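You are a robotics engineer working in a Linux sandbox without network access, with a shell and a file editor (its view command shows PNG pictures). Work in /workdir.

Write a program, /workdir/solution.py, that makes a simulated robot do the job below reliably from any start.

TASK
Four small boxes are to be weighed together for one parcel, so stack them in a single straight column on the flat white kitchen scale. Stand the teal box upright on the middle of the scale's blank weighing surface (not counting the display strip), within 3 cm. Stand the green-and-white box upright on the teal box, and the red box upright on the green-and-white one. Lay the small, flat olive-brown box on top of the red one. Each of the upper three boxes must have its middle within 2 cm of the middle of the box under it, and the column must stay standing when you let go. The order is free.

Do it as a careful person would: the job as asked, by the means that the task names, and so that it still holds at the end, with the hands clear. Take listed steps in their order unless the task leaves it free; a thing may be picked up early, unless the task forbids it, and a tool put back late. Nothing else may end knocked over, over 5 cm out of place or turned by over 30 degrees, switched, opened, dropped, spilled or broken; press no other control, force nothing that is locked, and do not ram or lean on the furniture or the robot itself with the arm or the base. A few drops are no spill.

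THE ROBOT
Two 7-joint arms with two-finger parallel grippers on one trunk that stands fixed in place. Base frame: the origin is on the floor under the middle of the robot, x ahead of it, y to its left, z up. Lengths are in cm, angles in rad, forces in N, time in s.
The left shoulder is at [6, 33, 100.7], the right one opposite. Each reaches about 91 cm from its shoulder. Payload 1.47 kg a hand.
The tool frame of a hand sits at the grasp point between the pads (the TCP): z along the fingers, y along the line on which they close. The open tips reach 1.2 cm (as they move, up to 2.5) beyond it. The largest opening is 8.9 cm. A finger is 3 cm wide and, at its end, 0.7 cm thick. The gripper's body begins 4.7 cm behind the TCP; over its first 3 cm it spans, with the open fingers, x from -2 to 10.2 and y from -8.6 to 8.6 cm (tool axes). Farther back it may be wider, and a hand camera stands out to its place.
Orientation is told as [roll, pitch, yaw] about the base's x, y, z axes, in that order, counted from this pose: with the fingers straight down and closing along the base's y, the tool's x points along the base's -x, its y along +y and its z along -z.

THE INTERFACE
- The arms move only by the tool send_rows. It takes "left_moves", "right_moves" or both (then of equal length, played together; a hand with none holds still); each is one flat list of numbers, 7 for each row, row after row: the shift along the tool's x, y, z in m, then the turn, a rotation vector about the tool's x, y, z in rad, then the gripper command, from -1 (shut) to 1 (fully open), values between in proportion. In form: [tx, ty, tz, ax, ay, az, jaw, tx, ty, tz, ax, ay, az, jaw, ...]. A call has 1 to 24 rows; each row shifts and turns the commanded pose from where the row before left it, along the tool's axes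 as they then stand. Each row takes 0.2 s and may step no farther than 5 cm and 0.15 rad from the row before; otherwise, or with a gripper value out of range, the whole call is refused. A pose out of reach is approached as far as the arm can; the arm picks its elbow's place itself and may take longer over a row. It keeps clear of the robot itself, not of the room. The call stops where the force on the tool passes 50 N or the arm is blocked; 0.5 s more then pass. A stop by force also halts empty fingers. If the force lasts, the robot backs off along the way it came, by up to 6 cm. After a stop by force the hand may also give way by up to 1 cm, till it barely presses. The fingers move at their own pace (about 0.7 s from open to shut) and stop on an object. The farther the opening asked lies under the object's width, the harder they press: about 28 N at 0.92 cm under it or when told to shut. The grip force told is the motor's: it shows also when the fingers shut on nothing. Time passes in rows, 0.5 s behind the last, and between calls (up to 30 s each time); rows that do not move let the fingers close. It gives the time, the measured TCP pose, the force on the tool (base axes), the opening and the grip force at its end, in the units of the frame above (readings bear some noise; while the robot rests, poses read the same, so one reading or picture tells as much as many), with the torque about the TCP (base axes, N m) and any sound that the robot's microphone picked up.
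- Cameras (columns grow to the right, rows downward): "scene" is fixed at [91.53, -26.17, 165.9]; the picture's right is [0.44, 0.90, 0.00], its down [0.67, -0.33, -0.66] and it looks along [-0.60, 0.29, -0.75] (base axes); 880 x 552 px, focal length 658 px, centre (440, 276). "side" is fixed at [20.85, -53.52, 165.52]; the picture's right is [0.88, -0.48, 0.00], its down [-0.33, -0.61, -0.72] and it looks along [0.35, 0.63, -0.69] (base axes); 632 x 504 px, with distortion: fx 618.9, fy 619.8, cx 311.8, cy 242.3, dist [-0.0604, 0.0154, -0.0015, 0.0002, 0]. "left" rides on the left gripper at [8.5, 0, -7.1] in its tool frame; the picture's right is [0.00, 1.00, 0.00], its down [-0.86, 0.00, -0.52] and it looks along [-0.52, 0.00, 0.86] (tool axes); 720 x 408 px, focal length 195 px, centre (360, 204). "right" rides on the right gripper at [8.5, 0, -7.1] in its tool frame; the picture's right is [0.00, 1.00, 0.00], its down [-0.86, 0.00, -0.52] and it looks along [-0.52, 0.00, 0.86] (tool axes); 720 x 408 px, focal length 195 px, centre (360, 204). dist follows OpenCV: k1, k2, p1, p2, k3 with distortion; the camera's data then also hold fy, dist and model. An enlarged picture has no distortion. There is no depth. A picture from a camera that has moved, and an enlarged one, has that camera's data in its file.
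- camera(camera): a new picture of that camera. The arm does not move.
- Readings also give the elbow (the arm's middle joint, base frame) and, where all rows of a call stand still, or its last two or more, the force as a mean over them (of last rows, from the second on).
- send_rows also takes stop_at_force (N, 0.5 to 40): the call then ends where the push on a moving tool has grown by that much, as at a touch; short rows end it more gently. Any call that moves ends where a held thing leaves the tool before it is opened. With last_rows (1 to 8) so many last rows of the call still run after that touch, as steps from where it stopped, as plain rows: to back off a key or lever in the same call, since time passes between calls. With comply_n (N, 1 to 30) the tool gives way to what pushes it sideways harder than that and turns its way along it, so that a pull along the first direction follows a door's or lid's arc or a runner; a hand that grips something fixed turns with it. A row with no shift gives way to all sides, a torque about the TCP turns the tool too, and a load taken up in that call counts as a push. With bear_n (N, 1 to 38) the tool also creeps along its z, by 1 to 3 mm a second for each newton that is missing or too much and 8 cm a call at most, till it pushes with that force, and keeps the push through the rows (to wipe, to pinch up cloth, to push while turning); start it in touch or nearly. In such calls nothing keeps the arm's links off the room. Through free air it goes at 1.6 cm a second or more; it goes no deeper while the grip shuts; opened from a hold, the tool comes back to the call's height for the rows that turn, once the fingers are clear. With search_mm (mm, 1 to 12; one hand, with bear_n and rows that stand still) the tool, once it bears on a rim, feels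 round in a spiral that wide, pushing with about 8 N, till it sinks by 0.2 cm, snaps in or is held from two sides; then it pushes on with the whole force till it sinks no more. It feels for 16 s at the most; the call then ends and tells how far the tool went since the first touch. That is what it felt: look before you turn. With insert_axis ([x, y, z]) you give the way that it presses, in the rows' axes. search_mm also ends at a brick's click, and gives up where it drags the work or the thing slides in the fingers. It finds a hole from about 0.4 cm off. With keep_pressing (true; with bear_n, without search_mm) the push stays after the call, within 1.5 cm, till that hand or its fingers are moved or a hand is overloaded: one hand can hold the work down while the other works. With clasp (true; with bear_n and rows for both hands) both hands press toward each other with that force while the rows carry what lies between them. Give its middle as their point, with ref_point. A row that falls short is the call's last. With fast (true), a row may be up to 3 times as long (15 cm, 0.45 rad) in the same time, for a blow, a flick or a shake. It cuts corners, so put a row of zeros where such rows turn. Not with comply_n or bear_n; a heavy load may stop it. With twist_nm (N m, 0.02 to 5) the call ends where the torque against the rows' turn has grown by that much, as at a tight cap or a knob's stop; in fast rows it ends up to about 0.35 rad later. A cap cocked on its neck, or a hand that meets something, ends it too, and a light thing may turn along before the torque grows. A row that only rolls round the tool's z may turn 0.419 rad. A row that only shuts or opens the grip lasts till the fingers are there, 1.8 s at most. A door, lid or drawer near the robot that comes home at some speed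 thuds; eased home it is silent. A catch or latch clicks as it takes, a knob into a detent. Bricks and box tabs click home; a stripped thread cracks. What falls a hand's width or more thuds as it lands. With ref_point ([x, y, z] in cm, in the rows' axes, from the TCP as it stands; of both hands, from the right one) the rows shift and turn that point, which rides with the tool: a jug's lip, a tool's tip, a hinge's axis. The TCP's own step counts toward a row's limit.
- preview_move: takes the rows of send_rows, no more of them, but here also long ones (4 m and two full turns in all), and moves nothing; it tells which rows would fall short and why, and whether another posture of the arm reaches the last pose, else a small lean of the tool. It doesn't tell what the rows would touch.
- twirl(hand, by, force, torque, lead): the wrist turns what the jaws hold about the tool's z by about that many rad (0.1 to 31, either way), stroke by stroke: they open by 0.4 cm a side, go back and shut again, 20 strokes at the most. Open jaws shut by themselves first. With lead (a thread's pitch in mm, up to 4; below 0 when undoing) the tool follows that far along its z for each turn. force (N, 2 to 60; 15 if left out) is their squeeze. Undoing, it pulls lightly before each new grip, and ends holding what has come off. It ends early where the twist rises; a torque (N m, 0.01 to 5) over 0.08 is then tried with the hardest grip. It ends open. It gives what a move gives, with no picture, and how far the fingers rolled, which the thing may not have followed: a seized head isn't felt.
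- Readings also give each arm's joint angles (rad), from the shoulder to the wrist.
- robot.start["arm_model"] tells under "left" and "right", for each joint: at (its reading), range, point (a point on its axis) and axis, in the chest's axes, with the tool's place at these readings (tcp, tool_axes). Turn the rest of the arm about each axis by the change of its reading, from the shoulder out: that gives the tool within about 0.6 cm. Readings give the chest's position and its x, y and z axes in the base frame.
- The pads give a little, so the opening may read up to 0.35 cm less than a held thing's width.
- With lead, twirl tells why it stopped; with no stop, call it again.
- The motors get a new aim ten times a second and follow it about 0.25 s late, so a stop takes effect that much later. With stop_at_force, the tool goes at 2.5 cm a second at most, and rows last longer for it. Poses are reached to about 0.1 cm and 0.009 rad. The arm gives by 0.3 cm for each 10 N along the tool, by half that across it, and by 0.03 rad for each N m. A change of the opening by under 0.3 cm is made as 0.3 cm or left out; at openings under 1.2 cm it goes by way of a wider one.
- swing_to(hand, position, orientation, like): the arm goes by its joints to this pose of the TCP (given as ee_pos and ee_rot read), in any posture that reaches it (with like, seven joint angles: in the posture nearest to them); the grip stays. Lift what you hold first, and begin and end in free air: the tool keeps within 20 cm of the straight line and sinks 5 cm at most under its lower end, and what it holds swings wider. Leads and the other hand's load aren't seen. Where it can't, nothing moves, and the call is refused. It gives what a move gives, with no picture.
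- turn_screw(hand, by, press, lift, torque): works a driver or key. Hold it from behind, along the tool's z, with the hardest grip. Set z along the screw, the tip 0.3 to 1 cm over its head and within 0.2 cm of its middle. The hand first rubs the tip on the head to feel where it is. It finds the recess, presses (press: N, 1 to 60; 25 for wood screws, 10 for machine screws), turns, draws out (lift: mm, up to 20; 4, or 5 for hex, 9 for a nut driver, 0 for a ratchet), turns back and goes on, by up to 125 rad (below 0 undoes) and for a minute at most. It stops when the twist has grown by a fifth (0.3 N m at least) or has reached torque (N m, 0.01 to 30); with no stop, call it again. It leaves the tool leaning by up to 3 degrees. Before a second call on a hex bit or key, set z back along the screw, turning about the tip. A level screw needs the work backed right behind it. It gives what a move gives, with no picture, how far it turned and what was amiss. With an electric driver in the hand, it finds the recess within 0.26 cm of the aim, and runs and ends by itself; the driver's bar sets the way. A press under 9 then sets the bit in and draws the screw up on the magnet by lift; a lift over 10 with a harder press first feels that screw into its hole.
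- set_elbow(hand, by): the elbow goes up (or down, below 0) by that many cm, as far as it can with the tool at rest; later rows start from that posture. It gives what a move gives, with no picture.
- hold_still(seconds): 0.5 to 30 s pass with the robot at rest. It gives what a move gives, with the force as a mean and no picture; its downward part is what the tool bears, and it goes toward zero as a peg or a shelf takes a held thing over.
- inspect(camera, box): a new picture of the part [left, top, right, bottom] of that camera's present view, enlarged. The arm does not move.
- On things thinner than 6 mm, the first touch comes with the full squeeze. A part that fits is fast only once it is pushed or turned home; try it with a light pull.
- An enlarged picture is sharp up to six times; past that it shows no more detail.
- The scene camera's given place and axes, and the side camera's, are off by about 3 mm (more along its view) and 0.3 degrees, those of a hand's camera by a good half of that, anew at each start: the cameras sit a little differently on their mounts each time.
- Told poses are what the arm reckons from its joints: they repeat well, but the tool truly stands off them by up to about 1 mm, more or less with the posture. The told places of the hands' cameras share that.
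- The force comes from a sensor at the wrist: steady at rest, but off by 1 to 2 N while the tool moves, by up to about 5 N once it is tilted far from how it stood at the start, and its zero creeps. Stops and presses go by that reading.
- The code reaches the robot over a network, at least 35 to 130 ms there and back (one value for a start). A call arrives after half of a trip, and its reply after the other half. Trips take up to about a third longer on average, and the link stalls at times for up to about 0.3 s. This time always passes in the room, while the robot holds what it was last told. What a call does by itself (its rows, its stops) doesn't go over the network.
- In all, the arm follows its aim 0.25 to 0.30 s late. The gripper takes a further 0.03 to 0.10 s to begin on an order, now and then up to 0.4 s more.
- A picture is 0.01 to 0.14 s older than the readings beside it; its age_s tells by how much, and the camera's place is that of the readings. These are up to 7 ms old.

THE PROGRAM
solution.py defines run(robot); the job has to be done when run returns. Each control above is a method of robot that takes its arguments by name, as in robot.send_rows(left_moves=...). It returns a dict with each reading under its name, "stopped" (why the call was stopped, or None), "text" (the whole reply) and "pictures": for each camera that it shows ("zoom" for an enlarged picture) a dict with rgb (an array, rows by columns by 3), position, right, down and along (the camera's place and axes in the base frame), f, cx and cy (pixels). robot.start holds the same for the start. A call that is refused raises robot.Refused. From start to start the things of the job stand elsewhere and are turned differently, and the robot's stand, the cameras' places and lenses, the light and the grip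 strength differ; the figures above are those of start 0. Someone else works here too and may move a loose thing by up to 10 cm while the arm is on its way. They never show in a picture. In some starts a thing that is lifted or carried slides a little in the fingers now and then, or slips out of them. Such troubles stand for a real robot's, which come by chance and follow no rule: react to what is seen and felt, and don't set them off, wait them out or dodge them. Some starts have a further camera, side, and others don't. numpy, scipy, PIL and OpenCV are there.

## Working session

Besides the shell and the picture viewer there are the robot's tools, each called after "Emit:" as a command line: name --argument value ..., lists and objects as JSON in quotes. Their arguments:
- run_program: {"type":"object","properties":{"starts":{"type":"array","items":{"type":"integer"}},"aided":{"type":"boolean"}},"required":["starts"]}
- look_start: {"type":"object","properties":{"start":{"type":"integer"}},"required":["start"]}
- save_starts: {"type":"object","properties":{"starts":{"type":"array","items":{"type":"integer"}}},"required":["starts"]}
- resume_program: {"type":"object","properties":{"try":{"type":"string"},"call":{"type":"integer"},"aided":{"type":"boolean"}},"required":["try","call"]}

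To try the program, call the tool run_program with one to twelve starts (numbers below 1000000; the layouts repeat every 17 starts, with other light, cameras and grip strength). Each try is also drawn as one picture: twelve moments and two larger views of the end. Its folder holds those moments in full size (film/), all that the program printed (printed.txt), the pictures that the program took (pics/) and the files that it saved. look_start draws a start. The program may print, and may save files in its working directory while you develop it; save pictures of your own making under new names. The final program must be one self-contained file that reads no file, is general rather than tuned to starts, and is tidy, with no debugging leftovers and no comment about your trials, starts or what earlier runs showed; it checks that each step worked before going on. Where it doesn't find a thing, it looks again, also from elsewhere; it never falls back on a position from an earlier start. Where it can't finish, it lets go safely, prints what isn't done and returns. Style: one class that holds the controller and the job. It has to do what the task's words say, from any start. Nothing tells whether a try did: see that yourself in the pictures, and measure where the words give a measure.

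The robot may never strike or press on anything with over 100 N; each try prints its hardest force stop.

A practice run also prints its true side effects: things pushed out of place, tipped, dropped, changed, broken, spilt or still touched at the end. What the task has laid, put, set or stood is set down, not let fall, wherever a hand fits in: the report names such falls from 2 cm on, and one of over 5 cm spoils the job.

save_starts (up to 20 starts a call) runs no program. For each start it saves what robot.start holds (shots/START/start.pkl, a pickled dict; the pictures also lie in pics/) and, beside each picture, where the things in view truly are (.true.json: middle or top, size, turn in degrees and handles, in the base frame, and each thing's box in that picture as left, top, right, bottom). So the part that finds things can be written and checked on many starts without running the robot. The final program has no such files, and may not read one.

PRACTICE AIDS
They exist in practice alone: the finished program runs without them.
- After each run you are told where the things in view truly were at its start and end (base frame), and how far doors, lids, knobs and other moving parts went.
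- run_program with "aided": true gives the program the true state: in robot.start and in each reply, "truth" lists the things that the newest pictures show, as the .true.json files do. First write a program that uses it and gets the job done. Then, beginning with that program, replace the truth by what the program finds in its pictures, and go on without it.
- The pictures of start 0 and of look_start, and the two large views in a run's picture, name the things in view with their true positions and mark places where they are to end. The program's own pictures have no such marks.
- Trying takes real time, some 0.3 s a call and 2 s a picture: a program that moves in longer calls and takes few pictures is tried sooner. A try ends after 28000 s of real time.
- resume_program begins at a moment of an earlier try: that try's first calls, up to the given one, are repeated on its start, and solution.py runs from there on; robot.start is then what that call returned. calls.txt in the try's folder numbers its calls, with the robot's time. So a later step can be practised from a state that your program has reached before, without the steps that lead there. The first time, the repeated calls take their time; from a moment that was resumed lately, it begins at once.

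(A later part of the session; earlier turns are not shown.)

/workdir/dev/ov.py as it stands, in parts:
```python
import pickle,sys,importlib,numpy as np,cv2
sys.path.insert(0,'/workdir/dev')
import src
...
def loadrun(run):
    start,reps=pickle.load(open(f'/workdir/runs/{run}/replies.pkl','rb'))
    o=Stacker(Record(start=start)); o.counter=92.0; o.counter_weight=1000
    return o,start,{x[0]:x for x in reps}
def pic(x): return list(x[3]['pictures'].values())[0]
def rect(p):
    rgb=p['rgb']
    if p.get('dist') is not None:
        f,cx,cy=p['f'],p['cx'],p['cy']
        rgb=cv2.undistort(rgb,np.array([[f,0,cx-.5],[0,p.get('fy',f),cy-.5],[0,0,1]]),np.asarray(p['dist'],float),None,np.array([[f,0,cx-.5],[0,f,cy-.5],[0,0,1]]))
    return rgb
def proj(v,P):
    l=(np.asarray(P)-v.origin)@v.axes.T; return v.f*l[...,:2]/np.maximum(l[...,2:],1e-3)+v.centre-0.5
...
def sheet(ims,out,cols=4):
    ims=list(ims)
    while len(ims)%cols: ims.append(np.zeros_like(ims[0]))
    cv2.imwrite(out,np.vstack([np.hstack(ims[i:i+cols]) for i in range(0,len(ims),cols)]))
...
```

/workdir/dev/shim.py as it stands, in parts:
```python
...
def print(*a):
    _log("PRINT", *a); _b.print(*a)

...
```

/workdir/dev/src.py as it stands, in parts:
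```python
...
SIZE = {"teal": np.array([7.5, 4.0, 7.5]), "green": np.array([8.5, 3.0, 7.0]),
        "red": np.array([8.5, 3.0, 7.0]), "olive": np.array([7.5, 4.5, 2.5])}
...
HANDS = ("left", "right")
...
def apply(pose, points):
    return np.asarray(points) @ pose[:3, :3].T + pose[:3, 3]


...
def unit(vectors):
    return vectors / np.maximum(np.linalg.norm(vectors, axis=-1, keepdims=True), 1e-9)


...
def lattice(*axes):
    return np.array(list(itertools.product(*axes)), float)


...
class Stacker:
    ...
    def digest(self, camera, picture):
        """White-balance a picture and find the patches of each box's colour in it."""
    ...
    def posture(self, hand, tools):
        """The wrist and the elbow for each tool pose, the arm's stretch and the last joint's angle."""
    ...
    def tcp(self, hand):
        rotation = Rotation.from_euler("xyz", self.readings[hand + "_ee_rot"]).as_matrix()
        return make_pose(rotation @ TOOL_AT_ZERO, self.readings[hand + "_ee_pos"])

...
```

Emit:
run_program --starts '[0,1,2,3,4,5]' --aided true

```text
start 0: the program ran to its end; ended at 148 s after 104 calls; force stops 0; side effects: none; picture: runs/010_start0/film.png
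truly, at the start (base frame, cm): jar lid box middle [55.4, -3.8, 95.7], turned -90.0 degrees; kitchen scale pan top [50.2, -19.0, 93.8], turned 90.0 degrees; jelly powder box middle [61.1, 8.4, 95.5], turned -90.0 degrees; jelly powder box middle [47.9, 16.0, 95.5], turned 0.0 degrees; toothpick box middle [49.0, 9.1, 93.2], turned -90.0 degrees; chilled dough ball middle [55.0, 32.0, 95.2], turned -90.0 degrees; kitchen scale middle [52.0, -19.0, 92.9], turned 90.0 degrees; chilled dough ball middle [57.0, 38.5, 95.2], turned -90.0 degrees; pastry board middle [55.0, 38.0, 92.8], turned -88.0 degrees; kitchen scale tare button middle [60.6, -13.5, 93.9], slid to -0.0 (shut 0.0, open 0.2)
truly, at the end (base frame, cm): jar lid box middle [50.3, -18.6, 97.5], turned -180.0 degrees; kitchen scale pan top [50.2, -19.0, 93.8], turned 90.0 degrees; jelly powder box middle [49.9, -18.6, 104.8], turned -180.0 degrees; jelly powder box middle [50.1, -18.6, 111.8], turned 0.0 degrees; toothpick box middle [50.2, -18.7, 116.5], turned -180.0 degrees; teaspoon middle [45.0, 60.0, 92.3], turned -20.0 degrees; chilled dough ball middle [55.0, 45.0, 95.2], turned -90.0 degrees; pastry board middle [55.0, 38.0, 92.8], turned -88.0 degrees; chilled dough ball middle [57.0, 38.5, 95.2], turned -90.0 degrees; chilled dough ball middle [55.0, 32.0, 95.2], turned -90.0 degrees; dinner bun middle [49.2, 88.9, 94.5]
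truly, parts that move: kitchen scale tare button slides from 0 (shut) to 2 (open) mm: -0 at the start, -0 to -0 on the way, -0 at the end
Done: the four boxes stand in one column on the scale.
clock 148.3 calls 104

start 1: the program ran to its end; ended at 180 s after 125 calls; force stops 0; side effects: none; picture: runs/010_start1/film.png
truly, at the start (base frame, cm): jar lid box middle [45.2, 11.9, 95.7], turned -90.0 degrees; kitchen scale pan top [55.2, -9.0, 93.8], turned 90.0 degrees; jelly powder box middle [67.6, 11.3, 95.5], turned -90.0 degrees; jelly powder box middle [68.1, 20.1, 95.5], turned 0.0 degrees; toothpick box middle [42.8, 43.2, 93.2], turned -90.0 degrees; kitchen scale middle [57.0, -9.0, 92.9], turned 90.0 degrees; chilled dough ball middle [60.0, 42.0, 95.2], turned -90.0 degrees; kitchen scale tare button middle [65.6, -3.5, 93.9], slid to -0.0 (shut 0.0, open 0.2); pastry board middle [60.0, 48.0, 92.8], turned -88.0 degrees
truly, at the end (base frame, cm): jar lid box middle [55.5, -8.8, 97.5], turned -45.0 degrees; kitchen scale pan top [55.2, -9.0, 93.8], turned 90.0 degrees; jelly powder box middle [55.2, -8.6, 104.8], turned -45.0 degrees; jelly powder box middle [55.0, -8.5, 111.8], turned -45.0 degrees; toothpick box middle [54.9, -8.4, 116.5], turned 135.0 degrees; teaspoon middle [50.0, 70.0, 92.3], turned -20.0 degrees; chilled dough ball middle [60.0, 55.0, 95.2], turned -90.0 degrees; pastry board middle [60.0, 48.0, 92.8], turned -88.0 degrees; chilled dough ball middle [62.0, 48.5, 95.2], turned -90.0 degrees; chilled dough ball middle [60.0, 42.0, 95.2], turned -90.0 degrees
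truly, parts that move: kitchen scale tare button slides from 0 (shut) to 2 (open) mm: -0 at the start, -0 to -0 on the way, -0 at the end
The teal box or the column is not as it was last seen; planning again.
Done: the four boxes stand in one column on the scale.
clock 180.0 calls 125

start 2: the program ran to its end; ended at 205 s after 132 calls; force stops 0; side effects: none; picture: runs/010_start2/film.png
truly, at the start (base frame, cm): jar lid box middle [43.8, 6.8, 95.7], turned -90.0 degrees; kitchen scale pan top [55.2, -14.0, 93.8], turned 90.0 degrees; jelly powder box middle [66.4, 1.9, 95.5], turned -90.0 degrees; jelly powder box middle [70.0, 17.6, 95.5], turned 0.0 degrees; toothpick box middle [45.5, 24.4, 93.2], turned -90.0 degrees; chilled dough ball middle [60.0, 37.0, 95.2], turned -90.0 degrees; pastry board middle [60.0, 43.0, 92.8], turned -88.0 degrees; chilled dough ball middle [62.0, 43.5, 95.2], turned -90.0 degrees; kitchen scale middle [57.0, -14.0, 92.9], turned 90.0 degrees
truly, at the end (base frame, cm): jar lid box middle [55.5, -14.0, 97.5], turned 150.0 degrees; kitchen scale pan top [55.2, -14.0, 93.8], turned 90.0 degrees; jelly powder box middle [55.7, -13.8, 104.8], turned -29.0 degrees; jelly powder box middle [55.8, -13.8, 111.8], turned -29.0 degrees; toothpick box middle [55.3, -13.8, 116.5], turned 150.0 degrees; teaspoon middle [50.0, 65.0, 92.3], turned -20.0 degrees; chilled dough ball middle [60.0, 50.0, 95.2], turned -90.0 degrees; pastry board middle [60.0, 43.0, 92.8], turned -88.0 degrees; chilled dough ball middle [62.0, 43.5, 95.2], turned -90.0 degrees; chilled dough ball middle [60.0, 37.0, 95.2], turned -90.0 degrees
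truly, parts that move: kitchen scale tare button slides from 0 (shut) to 2 (open) mm: -0 at the start, -0 to -0 on the way, -0 at the end
The teal box or the column is not as it was last seen; planning again.
Done: the four boxes stand in one column on the scale.
clock 204.7 calls 132

start 3: the program ran to its end; ended at 213 s after 146 calls; force stops 0; side effects: none; picture: runs/010_start3/film.png
truly, at the start (base frame, cm): jar lid box middle [55.6, 2.5, 95.7], turned -90.0 degrees; kitchen scale pan top [55.2, -19.0, 93.8], turned 90.0 degrees; jelly powder box middle [68.2, 0.7, 95.5], turned -90.0 degrees; jelly powder box middle [68.3, 9.6, 95.5], turned 0.0 degrees; toothpick box middle [50.1, 17.0, 93.2], turned -90.0 degrees; chilled dough ball middle [60.0, 32.0, 95.2], turned -90.0 degrees; stirring spoon middle [48.5, 36.0, 160.3], turned 170.0 degrees; chilled dough ball middle [62.0, 38.5, 95.2], turned -90.0 degrees; pastry board middle [60.0, 38.0, 92.8], turned -88.0 degrees; kitchen scale middle [57.0, -19.0, 92.9], turned 90.0 degrees
truly, at the end (base frame, cm): jar lid box middle [55.5, -19.0, 97.5], turned -180.0 degrees; kitchen scale pan top [55.2, -19.0, 93.8], turned 90.0 degrees; jelly powder box middle [55.1, -19.1, 104.8], turned 180.0 degrees; jelly powder box middle [55.4, -19.0, 111.8], turned 0.0 degrees; toothpick box middle [55.1, -18.9, 116.5], turned 180.0 degrees; teaspoon middle [50.0, 60.0, 92.3], turned -20.0 degrees; chilled dough ball middle [60.0, 45.0, 95.2], turned -90.0 degrees; pastry board middle [60.0, 38.0, 92.8], turned -88.0 degrees; chilled dough ball middle [62.0, 38.5, 95.2], turned -90.0 degrees; chilled dough ball middle [60.0, 32.0, 95.2], turned -90.0 degrees; dinner bun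 middle [54.2, 88.9, 94.5]
truly, parts that move: kitchen scale tare button slides from 0 (shut) to 2 (open) mm: -0 at the start, -0 to -0 on the way, -0 at the end
The teal box has slipped out of the fingers.
Done: the four boxes stand in one column on the scale.
clock 212.4 calls 146

start 4: the program ran to its end; ended at 195 s after 136 calls; force stops 0; side effects: none; picture: runs/010_start4/film.png
truly, at the start (base frame, cm): jar lid box middle [43.7, 6.4, 95.7], turned -90.0 degrees; kitchen scale pan top [50.2, -9.0, 93.8], turned 90.0 degrees; jelly powder box middle [64.3, 16.4, 95.5], turned -90.0 degrees; jelly powder box middle [56.4, 29.0, 95.5], turned 0.0 degrees; toothpick box middle [39.7, 41.1, 93.2], turned -90.0 degrees; kitchen scale middle [52.0, -9.0, 92.9], turned 90.0 degrees; kitchen scale tare button middle [60.6, -3.5, 93.9], slid to -0.0 (shut 0.0, open 0.2); chilled dough ball middle [55.0, 42.0, 95.2], turned -90.0 degrees
truly, at the end (base frame, cm): jar lid box middle [50.2, -9.2, 97.5], turned 134.0 degrees; kitchen scale pan top [50.2, -9.0, 93.8], turned 90.0 degrees; jelly powder box middle [49.9, -9.2, 104.8], turned -46.0 degrees; jelly powder box middle [49.7, -9.1, 111.8], turned -46.0 degrees; toothpick box middle [49.6, -9.0, 116.5], turned 134.0 degrees; teaspoon middle [45.0, 70.0, 92.3], turned -20.0 degrees; chilled dough ball middle [55.0, 55.0, 95.2], turned -90.0 degrees; pastry board middle [55.0, 48.0, 92.8], turned -88.0 degrees; chilled dough ball middle [57.0, 48.5, 95.2], turned -90.0 degrees; chilled dough ball middle [55.0, 42.0, 95.2], turned -90.0 degrees
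truly, parts that move: kitchen scale tare button slides from 0 (shut) to 2 (open) mm: -0 at the start, -0 to -0 on the way, -0 at the end
The olive box has slipped out of the fingers.
Done: the four boxes stand in one column on the scale.
clock 194.9 calls 136

start 5: the program ran to its end; ended at 1225 s after 834 calls; force stops 0; side effects: lidbox tipped; jellybox tipped; picture: runs/010_start5/film.png
truly, at the start (base frame, cm): jar lid box middle [52.6, 2.3, 95.7], turned -90.0 degrees; kitchen scale pan top [55.2, -14.0, 93.8], turned 90.0 degrees; jelly powder box middle [65.2, 1.4, 95.5], turned -90.0 degrees; jelly powder box middle [68.0, 19.5, 95.5], turned 0.0 degrees; toothpick box middle [54.5, 20.6, 93.2], turned -90.0 degrees; kitchen scale middle [57.0, -14.0, 92.9], turned 90.0 degrees; kitchen scale tare button middle [65.6, -8.5, 93.9], slid to -0.0 (shut 0.0, open 0.2)
truly, at the end (base frame, cm): jar lid box middle [55.4, -17.3, 95.8], turned -178.0 degrees; kitchen scale pan top [55.2, -14.0, 93.8], turned 90.0 degrees; jelly powder box middle [55.0, -9.2, 95.3], turned -179.0 degrees; jelly powder box middle [52.0, 2.0, 95.5], turned 14.0 degrees; toothpick box middle [48.3, 11.9, 93.2], turned 175.0 degrees; teaspoon middle [50.0, 65.0, 92.3], turned -20.0 degrees; chilled dough ball middle [60.0, 50.0, 95.2], turned -90.0 degrees; pastry board middle [60.0, 43.0, 92.8], turned -88.0 degrees; chilled dough ball middle [62.0, 43.5, 95.2], turned -90.0 degrees; chilled dough ball middle [60.0, 37.0, 95.2], turned -90.0 degrees
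truly, parts that move: kitchen scale tare button slides from 0 (shut) to 2 (open) mm: -0 at the start, -0 to -0 on the way, -0 at the end
The green box or the column is not as it was last seen; planning again.
The place for the green box is not as it was last seen.
The place for the olive box is not as it was last seen.
Leaving the teal box for another look: it is not between the fingers.
Cannot finish: too many attempts
Not in place: teal, green, red, olive
clock 1225.4 calls 834
```

```bash
cd /workdir; grep -n "MOVE\|PRINT\|EXAMINE \|WRONG\|STOP.*left the\|thud" runs/010_start5/trace.txt | cut -c1-190 | head -70
```

```text
9:  MOVE teal right lean 0 w 4.0 d 4.9 open 6.6 rel 6.6 cost 0.0 stack [ 55.33 -14.    97.14] up[0. 0. 1.] yaw-45 cpu 6.0
45:  MOVE green left lean 32 w 3.0 d 5.1 open 5.6 rel 5.6 cost 1.0 stack [ 55.39 -14.04 104.44] up[-0.  0.  1.] yaw-45 cpu 1.4
79:  MOVE red left lean 32 w 3.0 d 5.1 open 5.6 rel 5.6 cost 1.1 stack [ 55.15 -13.9  111.54] up[-0. -0.  1.] yaw135 cpu 0.4
114:  MOVE olive right lean 32 w 4.5 d 1.9 open 7.1 rel 7.1 cost 1.2 stack [ 55.   -13.82 116.36] up[0. 0. 1.] yaw-45 cpu 2.0
121:  MOVED red
124:  EXAMINE [ 57.08 -12.3  110.97]
140:     teal [ 55.39 -14.04  97.36] up[ 0. -0.  1.] yaw-45  WRONG true [57.1, -17.3, 97.5] yaw 137.0 tilt 0
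141:     green [ 55.15 -13.9  104.61] up[-0. -0.  1.] yaw-45  WRONG true [56.8, -17.1, 104.8] yaw -44.0 tilt 0
143:  EXAMINE [ 59.84 -10.95  95.11]
161:  MOVE green right lean 12 w 3.0 d 4.9 open 5.6 rel 5.6 cost 1.0 counter [52.    6.   95.31] up[0. 0. 1.] yaw-15 cpu 5.6
168:  MOVED green
171:PRINT The green box or the column is not as it was last seen; planning again.
176:  EXAMINE [ 56.81 -17.29 104.61]
192:  MOVE green right lean 0 w 3.0 d 5.0 open 5.6 rel 5.6 cost 0.0 stack [ 55.39 -14.04 104.61] up[ 0. -0.  1.] yaw135 cpu 0.2
210:  MOVED teal
215:PRINT The place for the green box is not as it was last seen.
235:  EXAMINE [ 56.79 -17.29  97.37]
250:  MOVE teal right lean 12 w 4.0 d 3.8 open 6.6 rel 6.6 cost 5.0 counter [62.    2.   95.57] up[0. 0. 1.] yaw-133 cpu 12.0
285:  MOVE red left lean 45 w 7.0 d 2.4 open 8.9 rel 8.9 cost 9.2 counter [58.   10.   96.07] up[1. 0. 0.] yaw-14 cpu 6.4
320:  MOVE teal right lean 12 w 4.0 d 4.9 open 6.6 rel 6.6 cost 0.3 stack [ 55.33 -14.    97.36] up[0. 0. 1.] yaw-179 cpu 4.6
353:  MOVE green right lean 24 w 3.0 d 5.0 open 5.6 rel 5.6 cost 1.7 stack [ 55.45 -14.18 104.62] up[-0. -0.  1.] yaw1 cpu 0.5
387:  MOVE red right lean -25 w 3.0 d 5.4 open 5.6 rel 5.6 cost 2.2 counter [52.    6.   95.34] up[0. 0. 1.] yaw-129 cpu 5.1
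419:  MOVE red right lean 12 w 3.0 d 4.9 open 5.6 rel 5.6 cost 0.1 stack [ 55.38 -14.25 111.64] up[-0. -0.  1.] yaw-179 cpu 0.3
452:  MOVE olive right lean 32 w 4.5 d 1.9 open 7.1 rel 7.1 cost 1.2 stack [ 55.29 -14.24 116.42] up[-0.  0.  1.] yaw1 cpu 0.6
488:  MOVED red
490:     red [ 39.52 -23.73  95.36] up[0. 0. 1.] yaw-54  WRONG true [55.3, -14.2, 104.8] yaw -179.0 tilt 0
491:  EXAMINE [ 39.52 -23.73  95.36]
502:     red [ 43.09 -21.46 100.43] up[0. 0. 1.] yaw-16  WRONG true [55.3, -14.2, 104.8] yaw -179.0 tilt 0
506:  MOVE olive right lean 12 w 4.5 d 1.9 open 7.1 rel 7.1 cost 1.0 counter [52.    4.   93.11] up[0. 0. 1.] yaw1 cpu 4.1
524:  MOVED teal
525:  MOVED green
526:  MOVED red
531:PRINT The place for the olive box is not as it was last seen.
550:  EXAMINE [ 55.5  -17.42  95.66]
563:     teal [ 55.06 -17.52  94.9 ] up[ 0.  1. -0.] yaw-179  WRONG true [55.4, -17.3, 95.8] yaw -178.0 tilt 90
565:  EXAMINE [55.1   2.37 93.36]
582:  MOVE teal right lean -25 w 7.5 d 3.4 open 8.9 rel 8.9 cost 8.1 counter [62.   16.   95.61] up[-0. -0.  1.] yaw-179 cpu 9.7
592:PRINT Leaving the teal box for another look: it is not between the fingers.
603:  EXAMINE [ 55.41 -17.32  95.61]
615:     teal [ 55.15 -17.43  95.11] up[-0.11  0.99  0.02] yaw-179  WRONG true [55.4, -17.3, 95.8] yaw -178.0 tilt 90
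619:  MOVE red left lean -25 w 7.0 d 2.4 open 8.9 rel 8.9 cost 4.6 counter [52.    2.   96.06] up[1. 0. 0.] yaw-60 cpu 3.7
637:     teal [ 55.15 -17.43  95.12] up[-0.11  0.99  0.02] yaw-179  WRONG true [55.4, -17.3, 95.8] yaw -178.0 tilt 90
654:  MOVE red right lean -25 w 3.0 d 5.4 open 5.6 rel 5.6 cost 2.9 counter [52.    2.   95.32] up[ 0. -0.  1.] yaw-165 cpu 5.8
687:  MOVE red right lean -0 w 3.0 d 5.0 open 5.6 rel 5.6 cost 1.0 counter [52.    2.   95.32] up[0. 0. 1.] yaw-165 cpu 6.7
705:     teal [ 55.15 -17.43  95.13] up[-0.11  0.99  0.02] yaw-179  WRONG true [55.4, -17.3, 95.8] yaw -178.0 tilt 90
721:  MOVE red right lean 0 w 3.0 d 5.0 open 5.6 rel 5.6 cost 1.0 counter [52.    2.   95.33] up[ 0. -0.  1.] yaw-165 cpu 6.7
739:     teal [ 55.15 -17.43  95.14] up[-0.11  0.99  0.02] yaw-179  WRONG true [55.4, -17.3, 95.8] yaw -178.0 tilt 90
755:  MOVE red right lean 0 w 3.0 d 5.0 open 5.6 rel 5.6 cost 1.0 counter [52.    2.   95.34] up[-0.  0.  1.] yaw-166 cpu 6.6
773:     teal [ 55.15 -17.43  95.15] up[-0.11  0.99  0.02] yaw-179  WRONG true [55.4, -17.3, 95.8] yaw -178.0 tilt 90
789:  MOVE red right lean 0 w 3.0 d 5.0 open 5.6 rel 5.6 cost 1.0 counter [52.    2.   95.35] up[-0. -0.  1.] yaw-165 cpu 6.5
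823:  MOVE red right lean 0 w 3.0 d 5.0 open 5.6 rel 5.6 cost 1.0 counter [52.    2.   95.36] up[ 0. -0.  1.] yaw-165 cpu 5.6
857:  MOVE red right lean -0 w 3.0 d 5.0 open 5.6 rel 5.6 cost 1.0 counter [52.    2.   95.37] up[-0.  0.  1.] yaw-165 cpu 6.3
889:  MOVE red right lean 0 w 3.0 d 5.0 open 5.6 rel 5.6 cost 1.0 counter [52.    2.   95.37] up[-0.  0.  1.] yaw-165 cpu 6.7
922:  MOVE red right lean 0 w 3.0 d 5.0 open 5.6 rel 5.6 cost 1.0 counter [52.    2.   95.38] up[-0.  0.  1.] yaw-166 cpu 6.3
956:  MOVE red right lean 0 w 3.0 d 5.0 open 5.6 rel 5.6 cost 1.0 counter [52.    2.   95.39] up[-0.  0.  1.] yaw-166 cpu 6.1
988:  MOVE red right lean 0 w 3.0 d 5.0 open 5.6 rel 5.6 cost 1.0 counter [52.    2.   95.39] up[-0. -0.  1.] yaw-165 cpu 6.1
1021:  MOVE red right lean 0 w 3.0 d 5.0 open 5.6 rel 5.6 cost 1.0 counter [52.   2.  95.4] up[0. 0. 1.] yaw-166 cpu 6.1
1053:  MOVE red right lean 0 w 3.0 d 5.0 open 5.6 rel 5.6 cost 1.0 counter [52.   2.  95.4] up[ 0. -0.  1.] yaw-165 cpu 6.6
1086:  MOVE red right lean 0 w 3.0 d 5.0 open 5.6 rel 5.6 cost 1.0 counter [52.    2.   95.41] up[ 0. -0.  1.] yaw-165 cpu 6.2
1116:PRINT Cannot finish: too many attempts
1117:PRINT Not in place: teal, green, red, olive
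```

```bash
cd /workdir; for k in 0 1 2 3 4; do echo == $k; grep "MOVED\|PRINT\|EXAMINE \|WRONG\|STOP.*left the\|short" runs/010_start$k/trace.txt | cut -c1-170 | head -14; done
```

```text
== 0
PRINT Done: the four boxes stand in one column on the scale.
== 1
     olive [42.95 43.87 92.89] up[0. 0. 1.] yaw90  WRONG true [42.8, 43.2, 93.2] yaw -90.0 tilt 0
  MOVED teal
PRINT The teal box or the column is not as it was last seen; planning again.
  EXAMINE [45.27 20.19 95.39]
     olive [42.95 43.87 92.91] up[0. 0. 1.] yaw90  WRONG true [42.8, 43.2, 93.2] yaw -90.0 tilt 0
PRINT Done: the four boxes stand in one column on the scale.
== 2
  MOVED teal
PRINT The teal box or the column is not as it was last seen; planning again.
  EXAMINE [44.7  14.62 95.5 ]
76 preview_move left hand would fall short: row 20, 21, 22 (row 20: joint 1 at its end (1 is at the shoulder); short by 2.5 cm and 0.035 rad; another posture of the arm r
PRINT Done: the four boxes stand in one column on the scale.
== 3
16 send_rows right 14 {} t=29.7 [ 55.74 -15.5  104.45] [ 0.    0.21 -2.86] [ 0.2  0.4 -0.6] 3.07 0.0 STOP stopped in row 11 (right hand): the held thing left the tool; th
PRINT The teal box has slipped out of the fingers.
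  MOVED teal
  EXAMINE [ 56.91 -12.05  97.28]
  EXAMINE [ 59.72 -21.75  97.28]
PRINT Done: the four boxes stand in one column on the scale.
== 4
     olive [39.8  41.8  92.96] up[0. 0. 1.] yaw88  WRONG true [39.7, 41.1, 93.2] yaw -90.0 tilt 0
     olive [39.8  41.8  92.98] up[0. 0. 1.] yaw88  WRONG true [39.7, 41.1, 93.2] yaw -90.0 tilt 0
     olive [39.8  41.8  92.91] up[0. 0. 1.] yaw88  WRONG true [39.7, 41.1, 93.2] yaw -90.0 tilt 0
     olive [39.8  41.8  92.97] up[0. 0. 1.] yaw88  WRONG true [39.7, 41.1, 93.2] yaw -90.0 tilt 0
93 send_rows left 24 {} t=141.5 [ 50.85  21.46 102.36] [ 0.    0.42 -2.69] [ 0.2 -0.5  0.3] 3.55 0.0 STOP stopped in row 13 (left hand): the held thing left the tool; the
PRINT The olive box has slipped out of the fingers.
  MOVED olive
  EXAMINE [50.43 26.14 92.91]
PRINT Done: the four boxes stand in one column on the scale.
```

```bash
cd /workdir; sed -n '96,128p;140,160p' runs/010_start5/trace.txt | grep -v "every row is in reach\|camera {'camera': 's" | cut -c1-260; echo ....; sed -n '452,492p' runs/010_start5/trace.txt | grep -v "every row is in reach\|camera {'camera': 's" | cut -c1-260
```

```text
  SEEN counter 91.81 scale [ 55. -14.] unseen  unsettled  built 2
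     teal [ 55.39 -14.04  97.36] up[ 0. -0.  1.] yaw-45
     green [ 55.15 -13.9  104.61] up[-0. -0.  1.] yaw-45
     olive [54.76 20.94 93.06] up[0. 0. 1.] yaw88
71 send_rows left 2 {} t=109.0 [ 54.5  -13.3  118.29] [0.   0.56 2.36] [-1.6  0.6 -0.6] 2.9 26.8  
72 send_rows left 24 {'stop_at_force': 2.5} t=114.5 [ 54.43 -13.23 114.87] [0.   0.56 2.36] [-1.5  0.7 -0.5] 2.9 26.9  
73 send_rows left 24 {'stop_at_force': 2.5} t=118.3 [ 54.35 -13.17 113.02] [0.   0.56 2.36] [-1.4  0.6  0.5] 2.9 26.9 STOP stopped in row 16 (left hand): the force on the tool changed by as much as was asked; the commanded pose now lies on the row's line, as f
    TEXT clock: 118.3 | left_ee_pos: [54.35, -13.17, 113.02] | left_ee_rot: [0.001, 0.558, 2.356] | left_contact_force: [-1.4, 0.6, 0.5] | left_ft_torque: [-0.06, -0.19, 0.09] | left_gripper_width: 2.9 | left_grasp_force: 26.9 | left_joint angles: [1.136, 0.27
74 send_rows left 1 {} t=119.5 [ 54.36 -13.17 113.02] [0.   0.56 2.36] [-1.4  0.5  0.2] 5.56 0.0  
75 send_rows left 7 {} t=121.5 [ 54.36 -13.12 119.81] [0.   0.56 2.36] [-1.3  1.   0.3] 5.56 0.0  
76 camera {'camera': 'left'} t=None
  SEEN counter 91.81 scale [ 55.33 -14.  ] unseen  unsettled  built 3
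     red [ 55.   -13.82 111.61] up[-0. -0.  1.] yaw135
80 send_rows left 22 {} t=128.3 [ 27.89  55.94 107.75] [-0.    0.    1.74] [ 0.1  0.  -0.2] 5.56 0.0  
  MOVE olive right lean 32 w 4.5 d 1.9 open 7.1 rel 7.1 cost 1.2 stack [ 55.   -13.82 116.36] up[0. 0. 1.] yaw-45 cpu 2.0
82 send_rows right 1 {} t=130.5 [ 27.9  -55.95 107.88] [-0.   -0.   -1.74] [ 0.3  0.5 -0.1] 7.1 0.1  
84 send_rows right 24 {} t=136.9 [ 54.55  18.31 102.51] [ 0.01  0.56 -1.6 ] [0.1 1.1 0.1] 7.1 0.1  
85 camera {'camera': 'right'} t=None
  MOVED red
  SEEN counter 91.81 scale [ 55.33 -13.67] unseen  unsettled {'red'} built 2
     red [ 57.08 -12.3  110.97] up[0. 0. 1.] yaw-48
  EXAMINE [ 57.08 -12.3  110.97]
89 send_rows right 24 {} t=144.0 [ 28.05 -55.53 106.16] [-0.01  0.   -1.74] [ 0.1  0.2 -0.7] 7.1 0.0  
90 send_rows right 1 {} t=144.8 [ 27.98 -56.13 107.49] [-0.02 -0.01 -1.75] [-0.3  0.1 -0.5] 7.1 0.0  
91 inspect {'camera': 'scene', 'box': [69, 99, 571, 414]} t=None
     teal [ 55.39 -14.04  97.36] up[ 0. -0.  1.] yaw-45  WRONG true [57.1, -17.3, 97.5] yaw 137.0 tilt 0
     green [ 55.15 -13.9  104.61] up[-0. -0.  1.] yaw-45  WRONG true [56.8, -17.1, 104.8] yaw -44.0 tilt 0
     red [ 59.84 -10.95  95.11] up[0. 1. 0.] yaw141
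  EXAMINE [ 59.84 -10.95  95.11]
103 send_rows right 21 {} t=163.0 [ 27.85 -55.85 107.6 ] [ 0.    0.01 -1.74] [-0.2  0.6 -0.5] 8.89 0.0  
104 inspect {'camera': 'scene', 'box': [109, 228, 563, 513]} t=None
105 inspect {'camera': 'side', 'box': [245, 236, 555, 483]} t=None
106 send_rows left 1 {} t=164.5 [ 27.88  55.93 107.74] [-0.    0.    1.74] [ 0.  -0.1  0. ] 8.86 0.0  
108 send_rows left 22 {} t=170.3 [ 57.5   -5.21 105.61] [ 0.5   0.05 -2.34] [-1.3  0.4  0.2] 8.86 0.0  
109 camera {'camera': 'left'} t=None
111 send_rows left 24 {} t=176.2 [ 52.91  -8.66 110.22] [-0.46 -0.05  0.92] [-1.6  0.   0.6] 8.86 0.2  
112 send_rows left 2 {} t=177.2 [ 53.45  -9.42 109.83] [-0.49 -0.05  0.8 ] [-1.3  0.4  0.4] 8.86 0.0  
113 camera {'camera': 'left'} t=None
  EXAMINED counter 91.81 scale [ 55.33 -13.67] unseen  unsettled  built 2
     red [ 59.77 -11.19  95.11] up[ 0.  1. -0.] yaw141
115 send_rows left 20 {} t=187.7 [ 27.87  56.03 107.77] [-0.01  0.    1.74] [-0.1  0.   0. ] 8.86 0.1  
....
  MOVE olive right lean 32 w 4.5 d 1.9 open 7.1 rel 7.1 cost 1.2 stack [ 55.29 -14.24 116.42] up[-0.  0.  1.] yaw1 cpu 0.6
336 send_rows right 1 {} t=514.9 [ 54.96 -14.27 119.73] [ 0.    0.21 -3.13] [-0.3  0.7 -0.1] 7.03 0.0  
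338 send_rows right 14 {} t=518.6 [ 54.75  19.58 101.71] [ 0.    0.56 -1.61] [0.  0.9 0.2] 7.03 0.1  
339 camera {'camera': 'right'} t=None
  SEEN counter 91.87 scale [ 55.33 -14.  ] unseen  unsettled  built 3
342 send_rows right 3 {} t=520.6 [ 54.64  19.23 101.66] [-0.01  0.56 -1.58] [-0.1  0.6  0.3] 7.03 0.1  
343 send_rows right 16 {'stop_at_force': 4.0} t=524.4 [54.57 19.28 95.46] [-0.01  0.56 -1.58] [ 0.2  1.  -0.2] 7.03 0.1  
344 camera {'camera': 'right'} t=None
345 send_rows right 1 {} t=526.3 [54.55 19.28 95.42] [ 0.    0.56 -1.58] [0.1 0.6 0.1] 4.41 27.6  
346 send_rows right 8 {} t=528.5 [ 54.6   19.2  103.11] [ 0.    0.56 -1.58] [ 0.4  0.7 -0.5] 4.41 27.3  
348 send_rows right 24 {} t=534.4 [ 53.93 -14.28 121.46] [-0.    0.56 -3.13] [-0.2  0.1 -0.3] 4.41 26.7  
349 camera {'camera': 'right'} t=None
  SEEN counter 91.86 scale [ 55.33 -14.  ] unseen  unsettled  built 3
     teal [ 55.45 -14.18  97.41] up[-0.  0.  1.] yaw-179
     green [ 55.38 -14.25 104.66] up[-0.  0.  1.] yaw1
     red [ 55.29 -14.24 111.66] up[ 0. -0.  1.] yaw-179
352 send_rows right 2 {} t=536.2 [ 53.94 -14.28 121.46] [-0.    0.56 -3.13] [ 0.   0.  -0.1] 4.41 26.6  
353 send_rows right 24 {'stop_at_force': 2.5} t=541.3 [ 53.76 -14.3  118.7 ] [-0.    0.56 -3.13] [-0.1  0.1  0.8] 4.41 26.9 STOP stopped in row 23 (right hand): the force on the tool changed by as much as was asked; the commanded pose now lies on the row's lin
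    TEXT clock: 541.3 | left_ee_pos: [27.91, 55.97, 107.51] | left_ee_rot: [-0.002, 0.007, 1.744] | left_contact_force: [0.4, -0.2, 0.9] | left_ft_torque: [0.03, 0.07, 0.01] | left_gripper_width: 8.89 | left_grasp_force: 0.1 | left_joint angles: [0.302, -0.836
354 send_rows right 1 {} t=542.3 [ 53.85 -14.28 118.67] [-0.    0.56 -3.13] [-0.5  0.4 -0.2] 7.07 0.1  
355 send_rows right 5 {} t=543.9 [ 53.83 -14.25 122.05] [-0.    0.56 -3.13] [ 0.   0.5 -0.3] 7.07 0.0  
356 camera {'camera': 'right'} t=None
  SEEN counter 91.86 scale [ 55.33 -14.  ] unseen  unsettled  built 4
     olive [ 55.1  -14.27 116.41] up[ 0. -0.  1.] yaw1
360 send_rows right 18 {} t=549.4 [ 27.98 -55.91 107.72] [-0.01  0.   -1.74] [ 0.3  0.2 -0.3] 7.07 0.0  
361 inspect {'camera': 'scene', 'box': [84, 140, 550, 432]} t=None
362 inspect {'camera': 'side', 'box': [204, 214, 556, 494]} t=None
  MOVED red
  SEEN counter 91.86 scale [ 55. -14.] unseen  unsettled {'red'} built 2
     red [ 39.52 -23.73  95.36] up[0. 0. 1.] yaw-54  WRONG true [55.3, -14.2, 104.8] yaw -179.0 tilt 0
  EXAMINE [ 39.52 -23.73  95.36]
363 inspect {'camera': 'scene', 'box': [125, 139, 498, 373]} t=None
```

View /workdir/runs/010_start5/film.png

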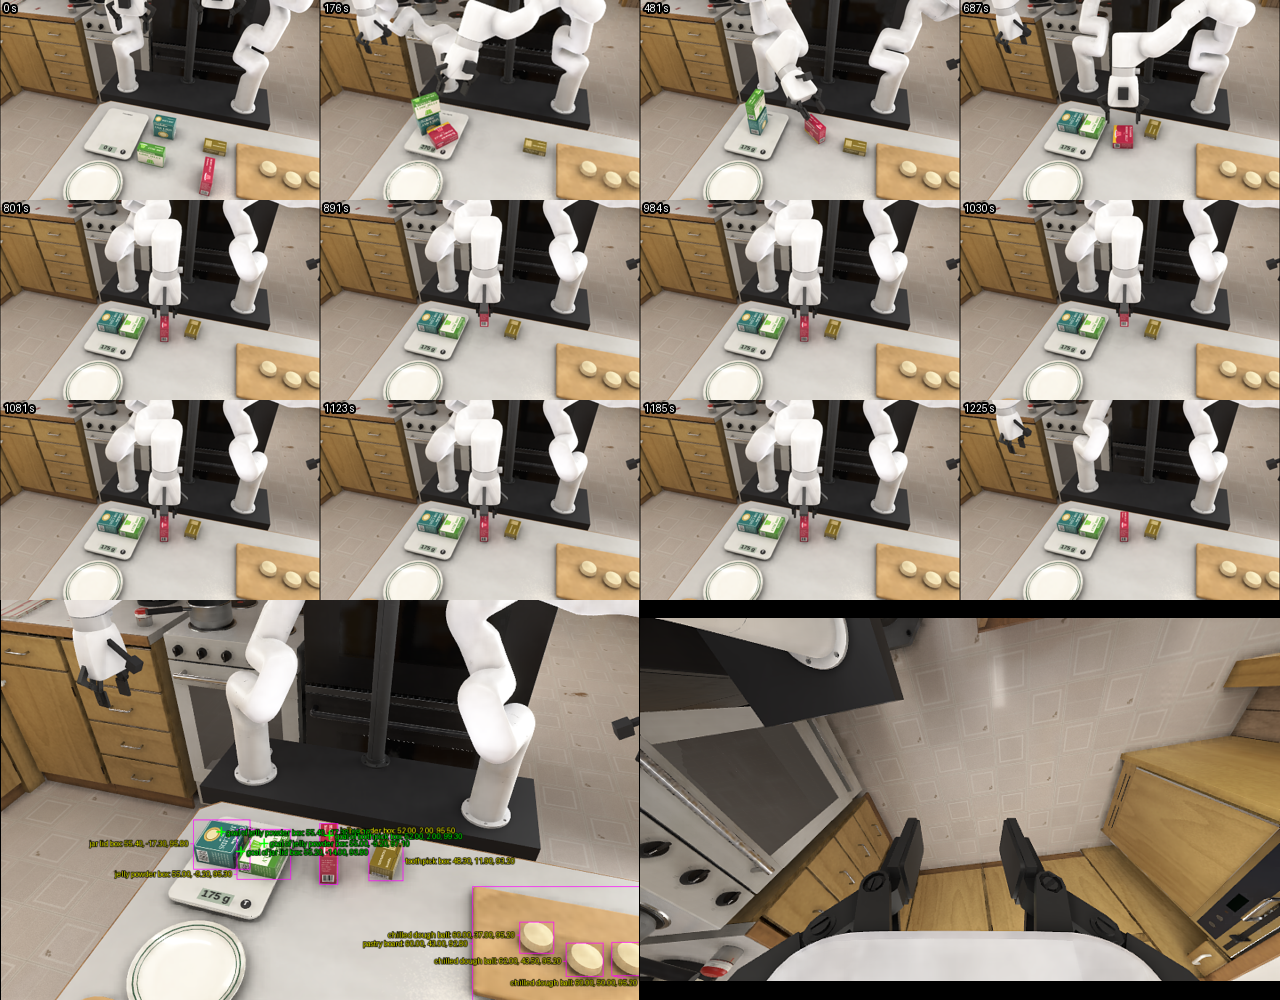

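```bash
cd /workdir; cat > dev/show.py <<'EOF'
import sys; sys.path.insert(0,'/workdir/dev')
from ov import *
run=sys.argv[1]; o,start,R=loadrun(run); ims=[]
for n in map(int,sys.argv[2:]):
    x=R[n]; p=pic(x); v=o.digest(x[2]['camera'],p); im=np.ascontiguousarray(rect(p)[...,::-1])
    k=min(530/im.shape[1],360/im.shape[0]); im=cv2.resize(im,None,fx=k,fy=k,interpolation=cv2.INTER_AREA)
    C=lattice(*[(-.5,.5)]*3)
    for name,pose in x[4]['boxes'].items():
        if x[4]['load'] and x[4]['load']['name']==name: continue
        q=(proj(v,apply(pose,C*SIZE[name]))+.5)*k
        for i in range(8):
            for j in range(i):
                if np.abs(C[i]-C[j]).sum()==1 and np.abs(q).max()<3000: cv2.line(im,tuple(q[i].astype(int).tolist()),tuple(q[j].astype(int).tolist()),(0,255,255),1)
    pad=np.zeros((360,530,3),np.uint8); pad[:im.shape[0],:im.shape[1]]=im; cv2.putText(pad,str(n),(4,18),0,.6,(0,0,255),2); ims.append(pad)
    print(n,x[2]['camera'],[(t['name'][:3],t['centre'],t['yaw'],t['tilt']) for t in x[3].get('truth') or [] if 'box' in t['name']])
sheet(ims,'/workdir/dev/m1.png',3)
EOF
python3 dev/show.py 010_start5 78 86 87 91 361 362
```

```text
78 side [('jar', [55.5, -14.1, 97.5], 135.0, 0), ('jel', [55.1, -14.0, 104.8], -45.0, 0), ('jel', [55.0, -13.9, 111.8], -45.0, 0), ('too', [54.5, 20.6, 93.2], -90.0, 0)]
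86 scene [('jar', [55.6, -14.1, 97.5], 135.0, 0), ('jel', [55.5, -13.6, 104.6], -46.0, 5), ('jel', [57.0, -12.6, 111.3], -44.0, 6), ('too', [54.5, 20.6, 93.2], -90.0, 0)]
87 side [('jar', [55.6, -14.1, 97.5], 135.0, 0), ('jel', [55.5, -13.6, 104.6], -46.0, 5), ('jel', [57.0, -12.6, 111.3], -44.0, 5), ('too', [54.5, 20.6, 93.2], -90.0, 0)]
91 scene [('jar', [57.1, -17.3, 97.5], 137.0, 0), ('jel', [56.8, -17.1, 104.8], -44.0, 0), ('jel', [59.8, -11.0, 95.3], -39.0, 90), ('too', [54.5, 20.6, 93.2], -90.0, 0)]
361 scene [('jar', [55.5, -14.2, 97.5], -179.0, 0), ('jel', [55.3, -14.2, 104.8], -179.0, 0), ('jel', [55.2, -14.2, 111.8], 1.0, 0), ('too', [55.1, -14.3, 116.5], -179.0, 0)]
362 side [('jar', [55.5, -14.2, 97.5], -179.0, 0), ('jel', [55.3, -14.2, 104.8], -179.0, 0), ('jel', [55.2, -14.2, 111.8], 1.0, 0), ('too', [55.1, -14.3, 116.5], -179.0, 0)]
```

View /workdir/dev/m1.png

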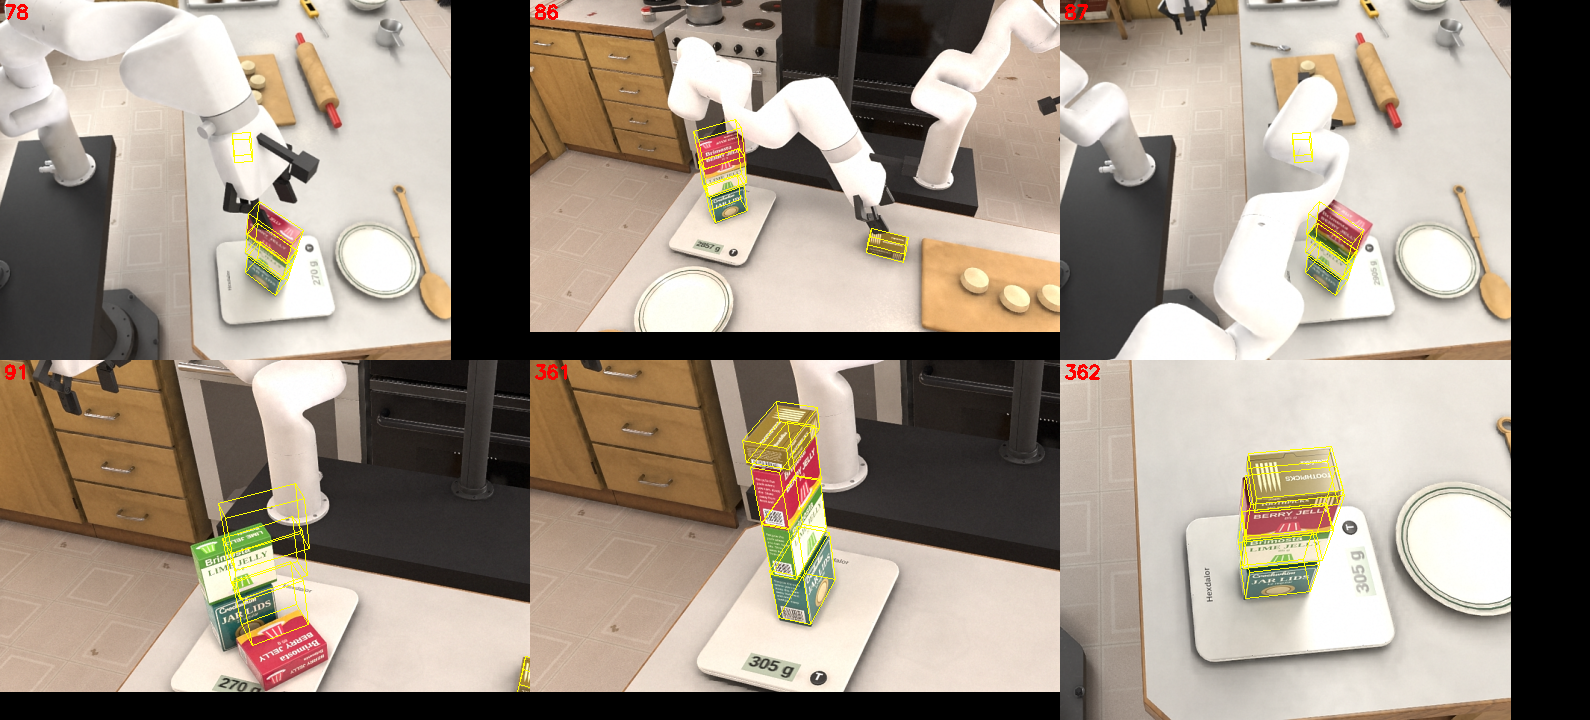

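```bash
cd /workdir; cat > dev/t_elbow.py <<'EOF'
import sys,glob; sys.path.insert(0,'/workdir/dev')
from ov import *
import matplotlib; matplotlib.use('Agg'); import matplotlib.pyplot as plt
D=[]
for d in sorted(glob.glob('/workdir/runs/0[01]*/replies.pkl')):
    run=d.split('/')[-2]
    try: o,start,R=loadrun(run)
    except Exception as e: continue
    seen=set()
    for x in R.values():
        if len(x)<5: continue
        rd=x[4]['readings']; o.readings=rd
        for h in HANDS:
            key=(h,tuple(np.round(rd[h+'_ee_pos'])))
            if key in seen: continue
            seen.add(key); T=o.tcp(h); p=o.posture(h,T[None]); S=o.arms[h].shoulder
            line=unit(p.wrist[0]-S); up=unit(Z-line*line[2]); side=np.cross(up,line)*np.sign(S[1])
            e=np.array(rd[h+'_elbow'])-S
            D.append([h=='left',np.degrees(np.arctan2(e@side,e@up)),p.stretch[0],*T[:3,3],np.linalg.norm(e+S-p.elbow[0]),np.degrees(np.arccos(-T[2,2])),rd[h+'_elbow'][2]-p.elbow[0][2]])
            if run=='010_start5' and x[0]==85 and h=='right': print(D[-1],rd[h+'_elbow'],p.elbow,p.wrist,p.flange,rd[h+'_joint angles'])
D=np.array(D,float); D=D[D[:,3]>35]
print(len(D)); print('swivel pct',np.percentile(D[:,1],[0,2,10,50,90,98,100])); print('dz',np.percentile(D[:,8],[0,2,10,50,90,98,100]))
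print({k:np.round(v,1).tolist() for k,v in start['arm_model']['right'].items() if k in('point','range','at','tcp')}); print(vars(o.arms['right']))
EOF
python3 dev/t_elbow.py 2>&1 | tail -8 || true; python3 -c "import matplotlib" 
```

```text
Traceback (most recent call last):
  File "/workdir/dev/t_elbow.py", line 3, in <module>
    import matplotlib; matplotlib.use('Agg'); import matplotlib.pyplot as plt
    ^^^^^^^^^^^^^^^^^
ModuleNotFoundError: No module named 'matplotlib'Traceback (most recent call last):
  File "<string>", line 1, in <module>
    import matplotlib
ModuleNotFoundError: No module named 'matplotlib'
```

```bash
cd /workdir; sed -i '/matplotlib/d' dev/t_elbow.py; python3 dev/t_elbow.py 2>&1 | tail -8
```

```text
[False, np.float64(66.66225594208332), np.float64(0.8899808630772862), np.float64(54.55), np.float64(18.31), np.float64(102.51), np.float64(16.268597868639656), np.float64(31.92276393238112), np.float64(-8.348389928428503)] [31.81, -29.79, 115.1] [[ 20.99 -20.96 123.45]] [[ 48.28   0.96 120.58]] [[ 53.84   5.28 123.46]] [3.063, -1.03, -1.721, 1.302, -0.812, 1.059, -0.405]
658
swivel pct [-111.77  -71.77  -25.2    -0.52   35.08   76.37   97.03]
dz [-22.89 -14.92  -4.62  -0.17   0.02   0.1    0.54]
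{'at': [1.0, -0.2, -0.3, 1.4, -0.1, 1.9, -2.5], 'range': [[-3.1, 3.1], [-2.0, 2.1], [-3.1, 3.1], [-0.1, 3.2], [-3.1, 3.1], [-1.7, 3.1], [-3.1, 3.1]], 'point': [[6.0, -33.0, 0.0], [6.0, -33.0, 0.0], [2.4, -38.8, 28.5], [6.4, -35.7, 29.6], [30.5, -18.5, 48.6], [30.5, -18.5, 48.6], [36.6, -14.0, 38.9]], 'tcp': [36.6, -14.0, 23.9]}
{'shoulder': array([  6.01, -33.  , 100.72]), 'upper': np.float64(29.766593691586547), 'fore': np.float64(35.11653883855868), 'depth': np.float64(24.679552000000005), 'offset': np.float64(7.6034820853945595)}
```

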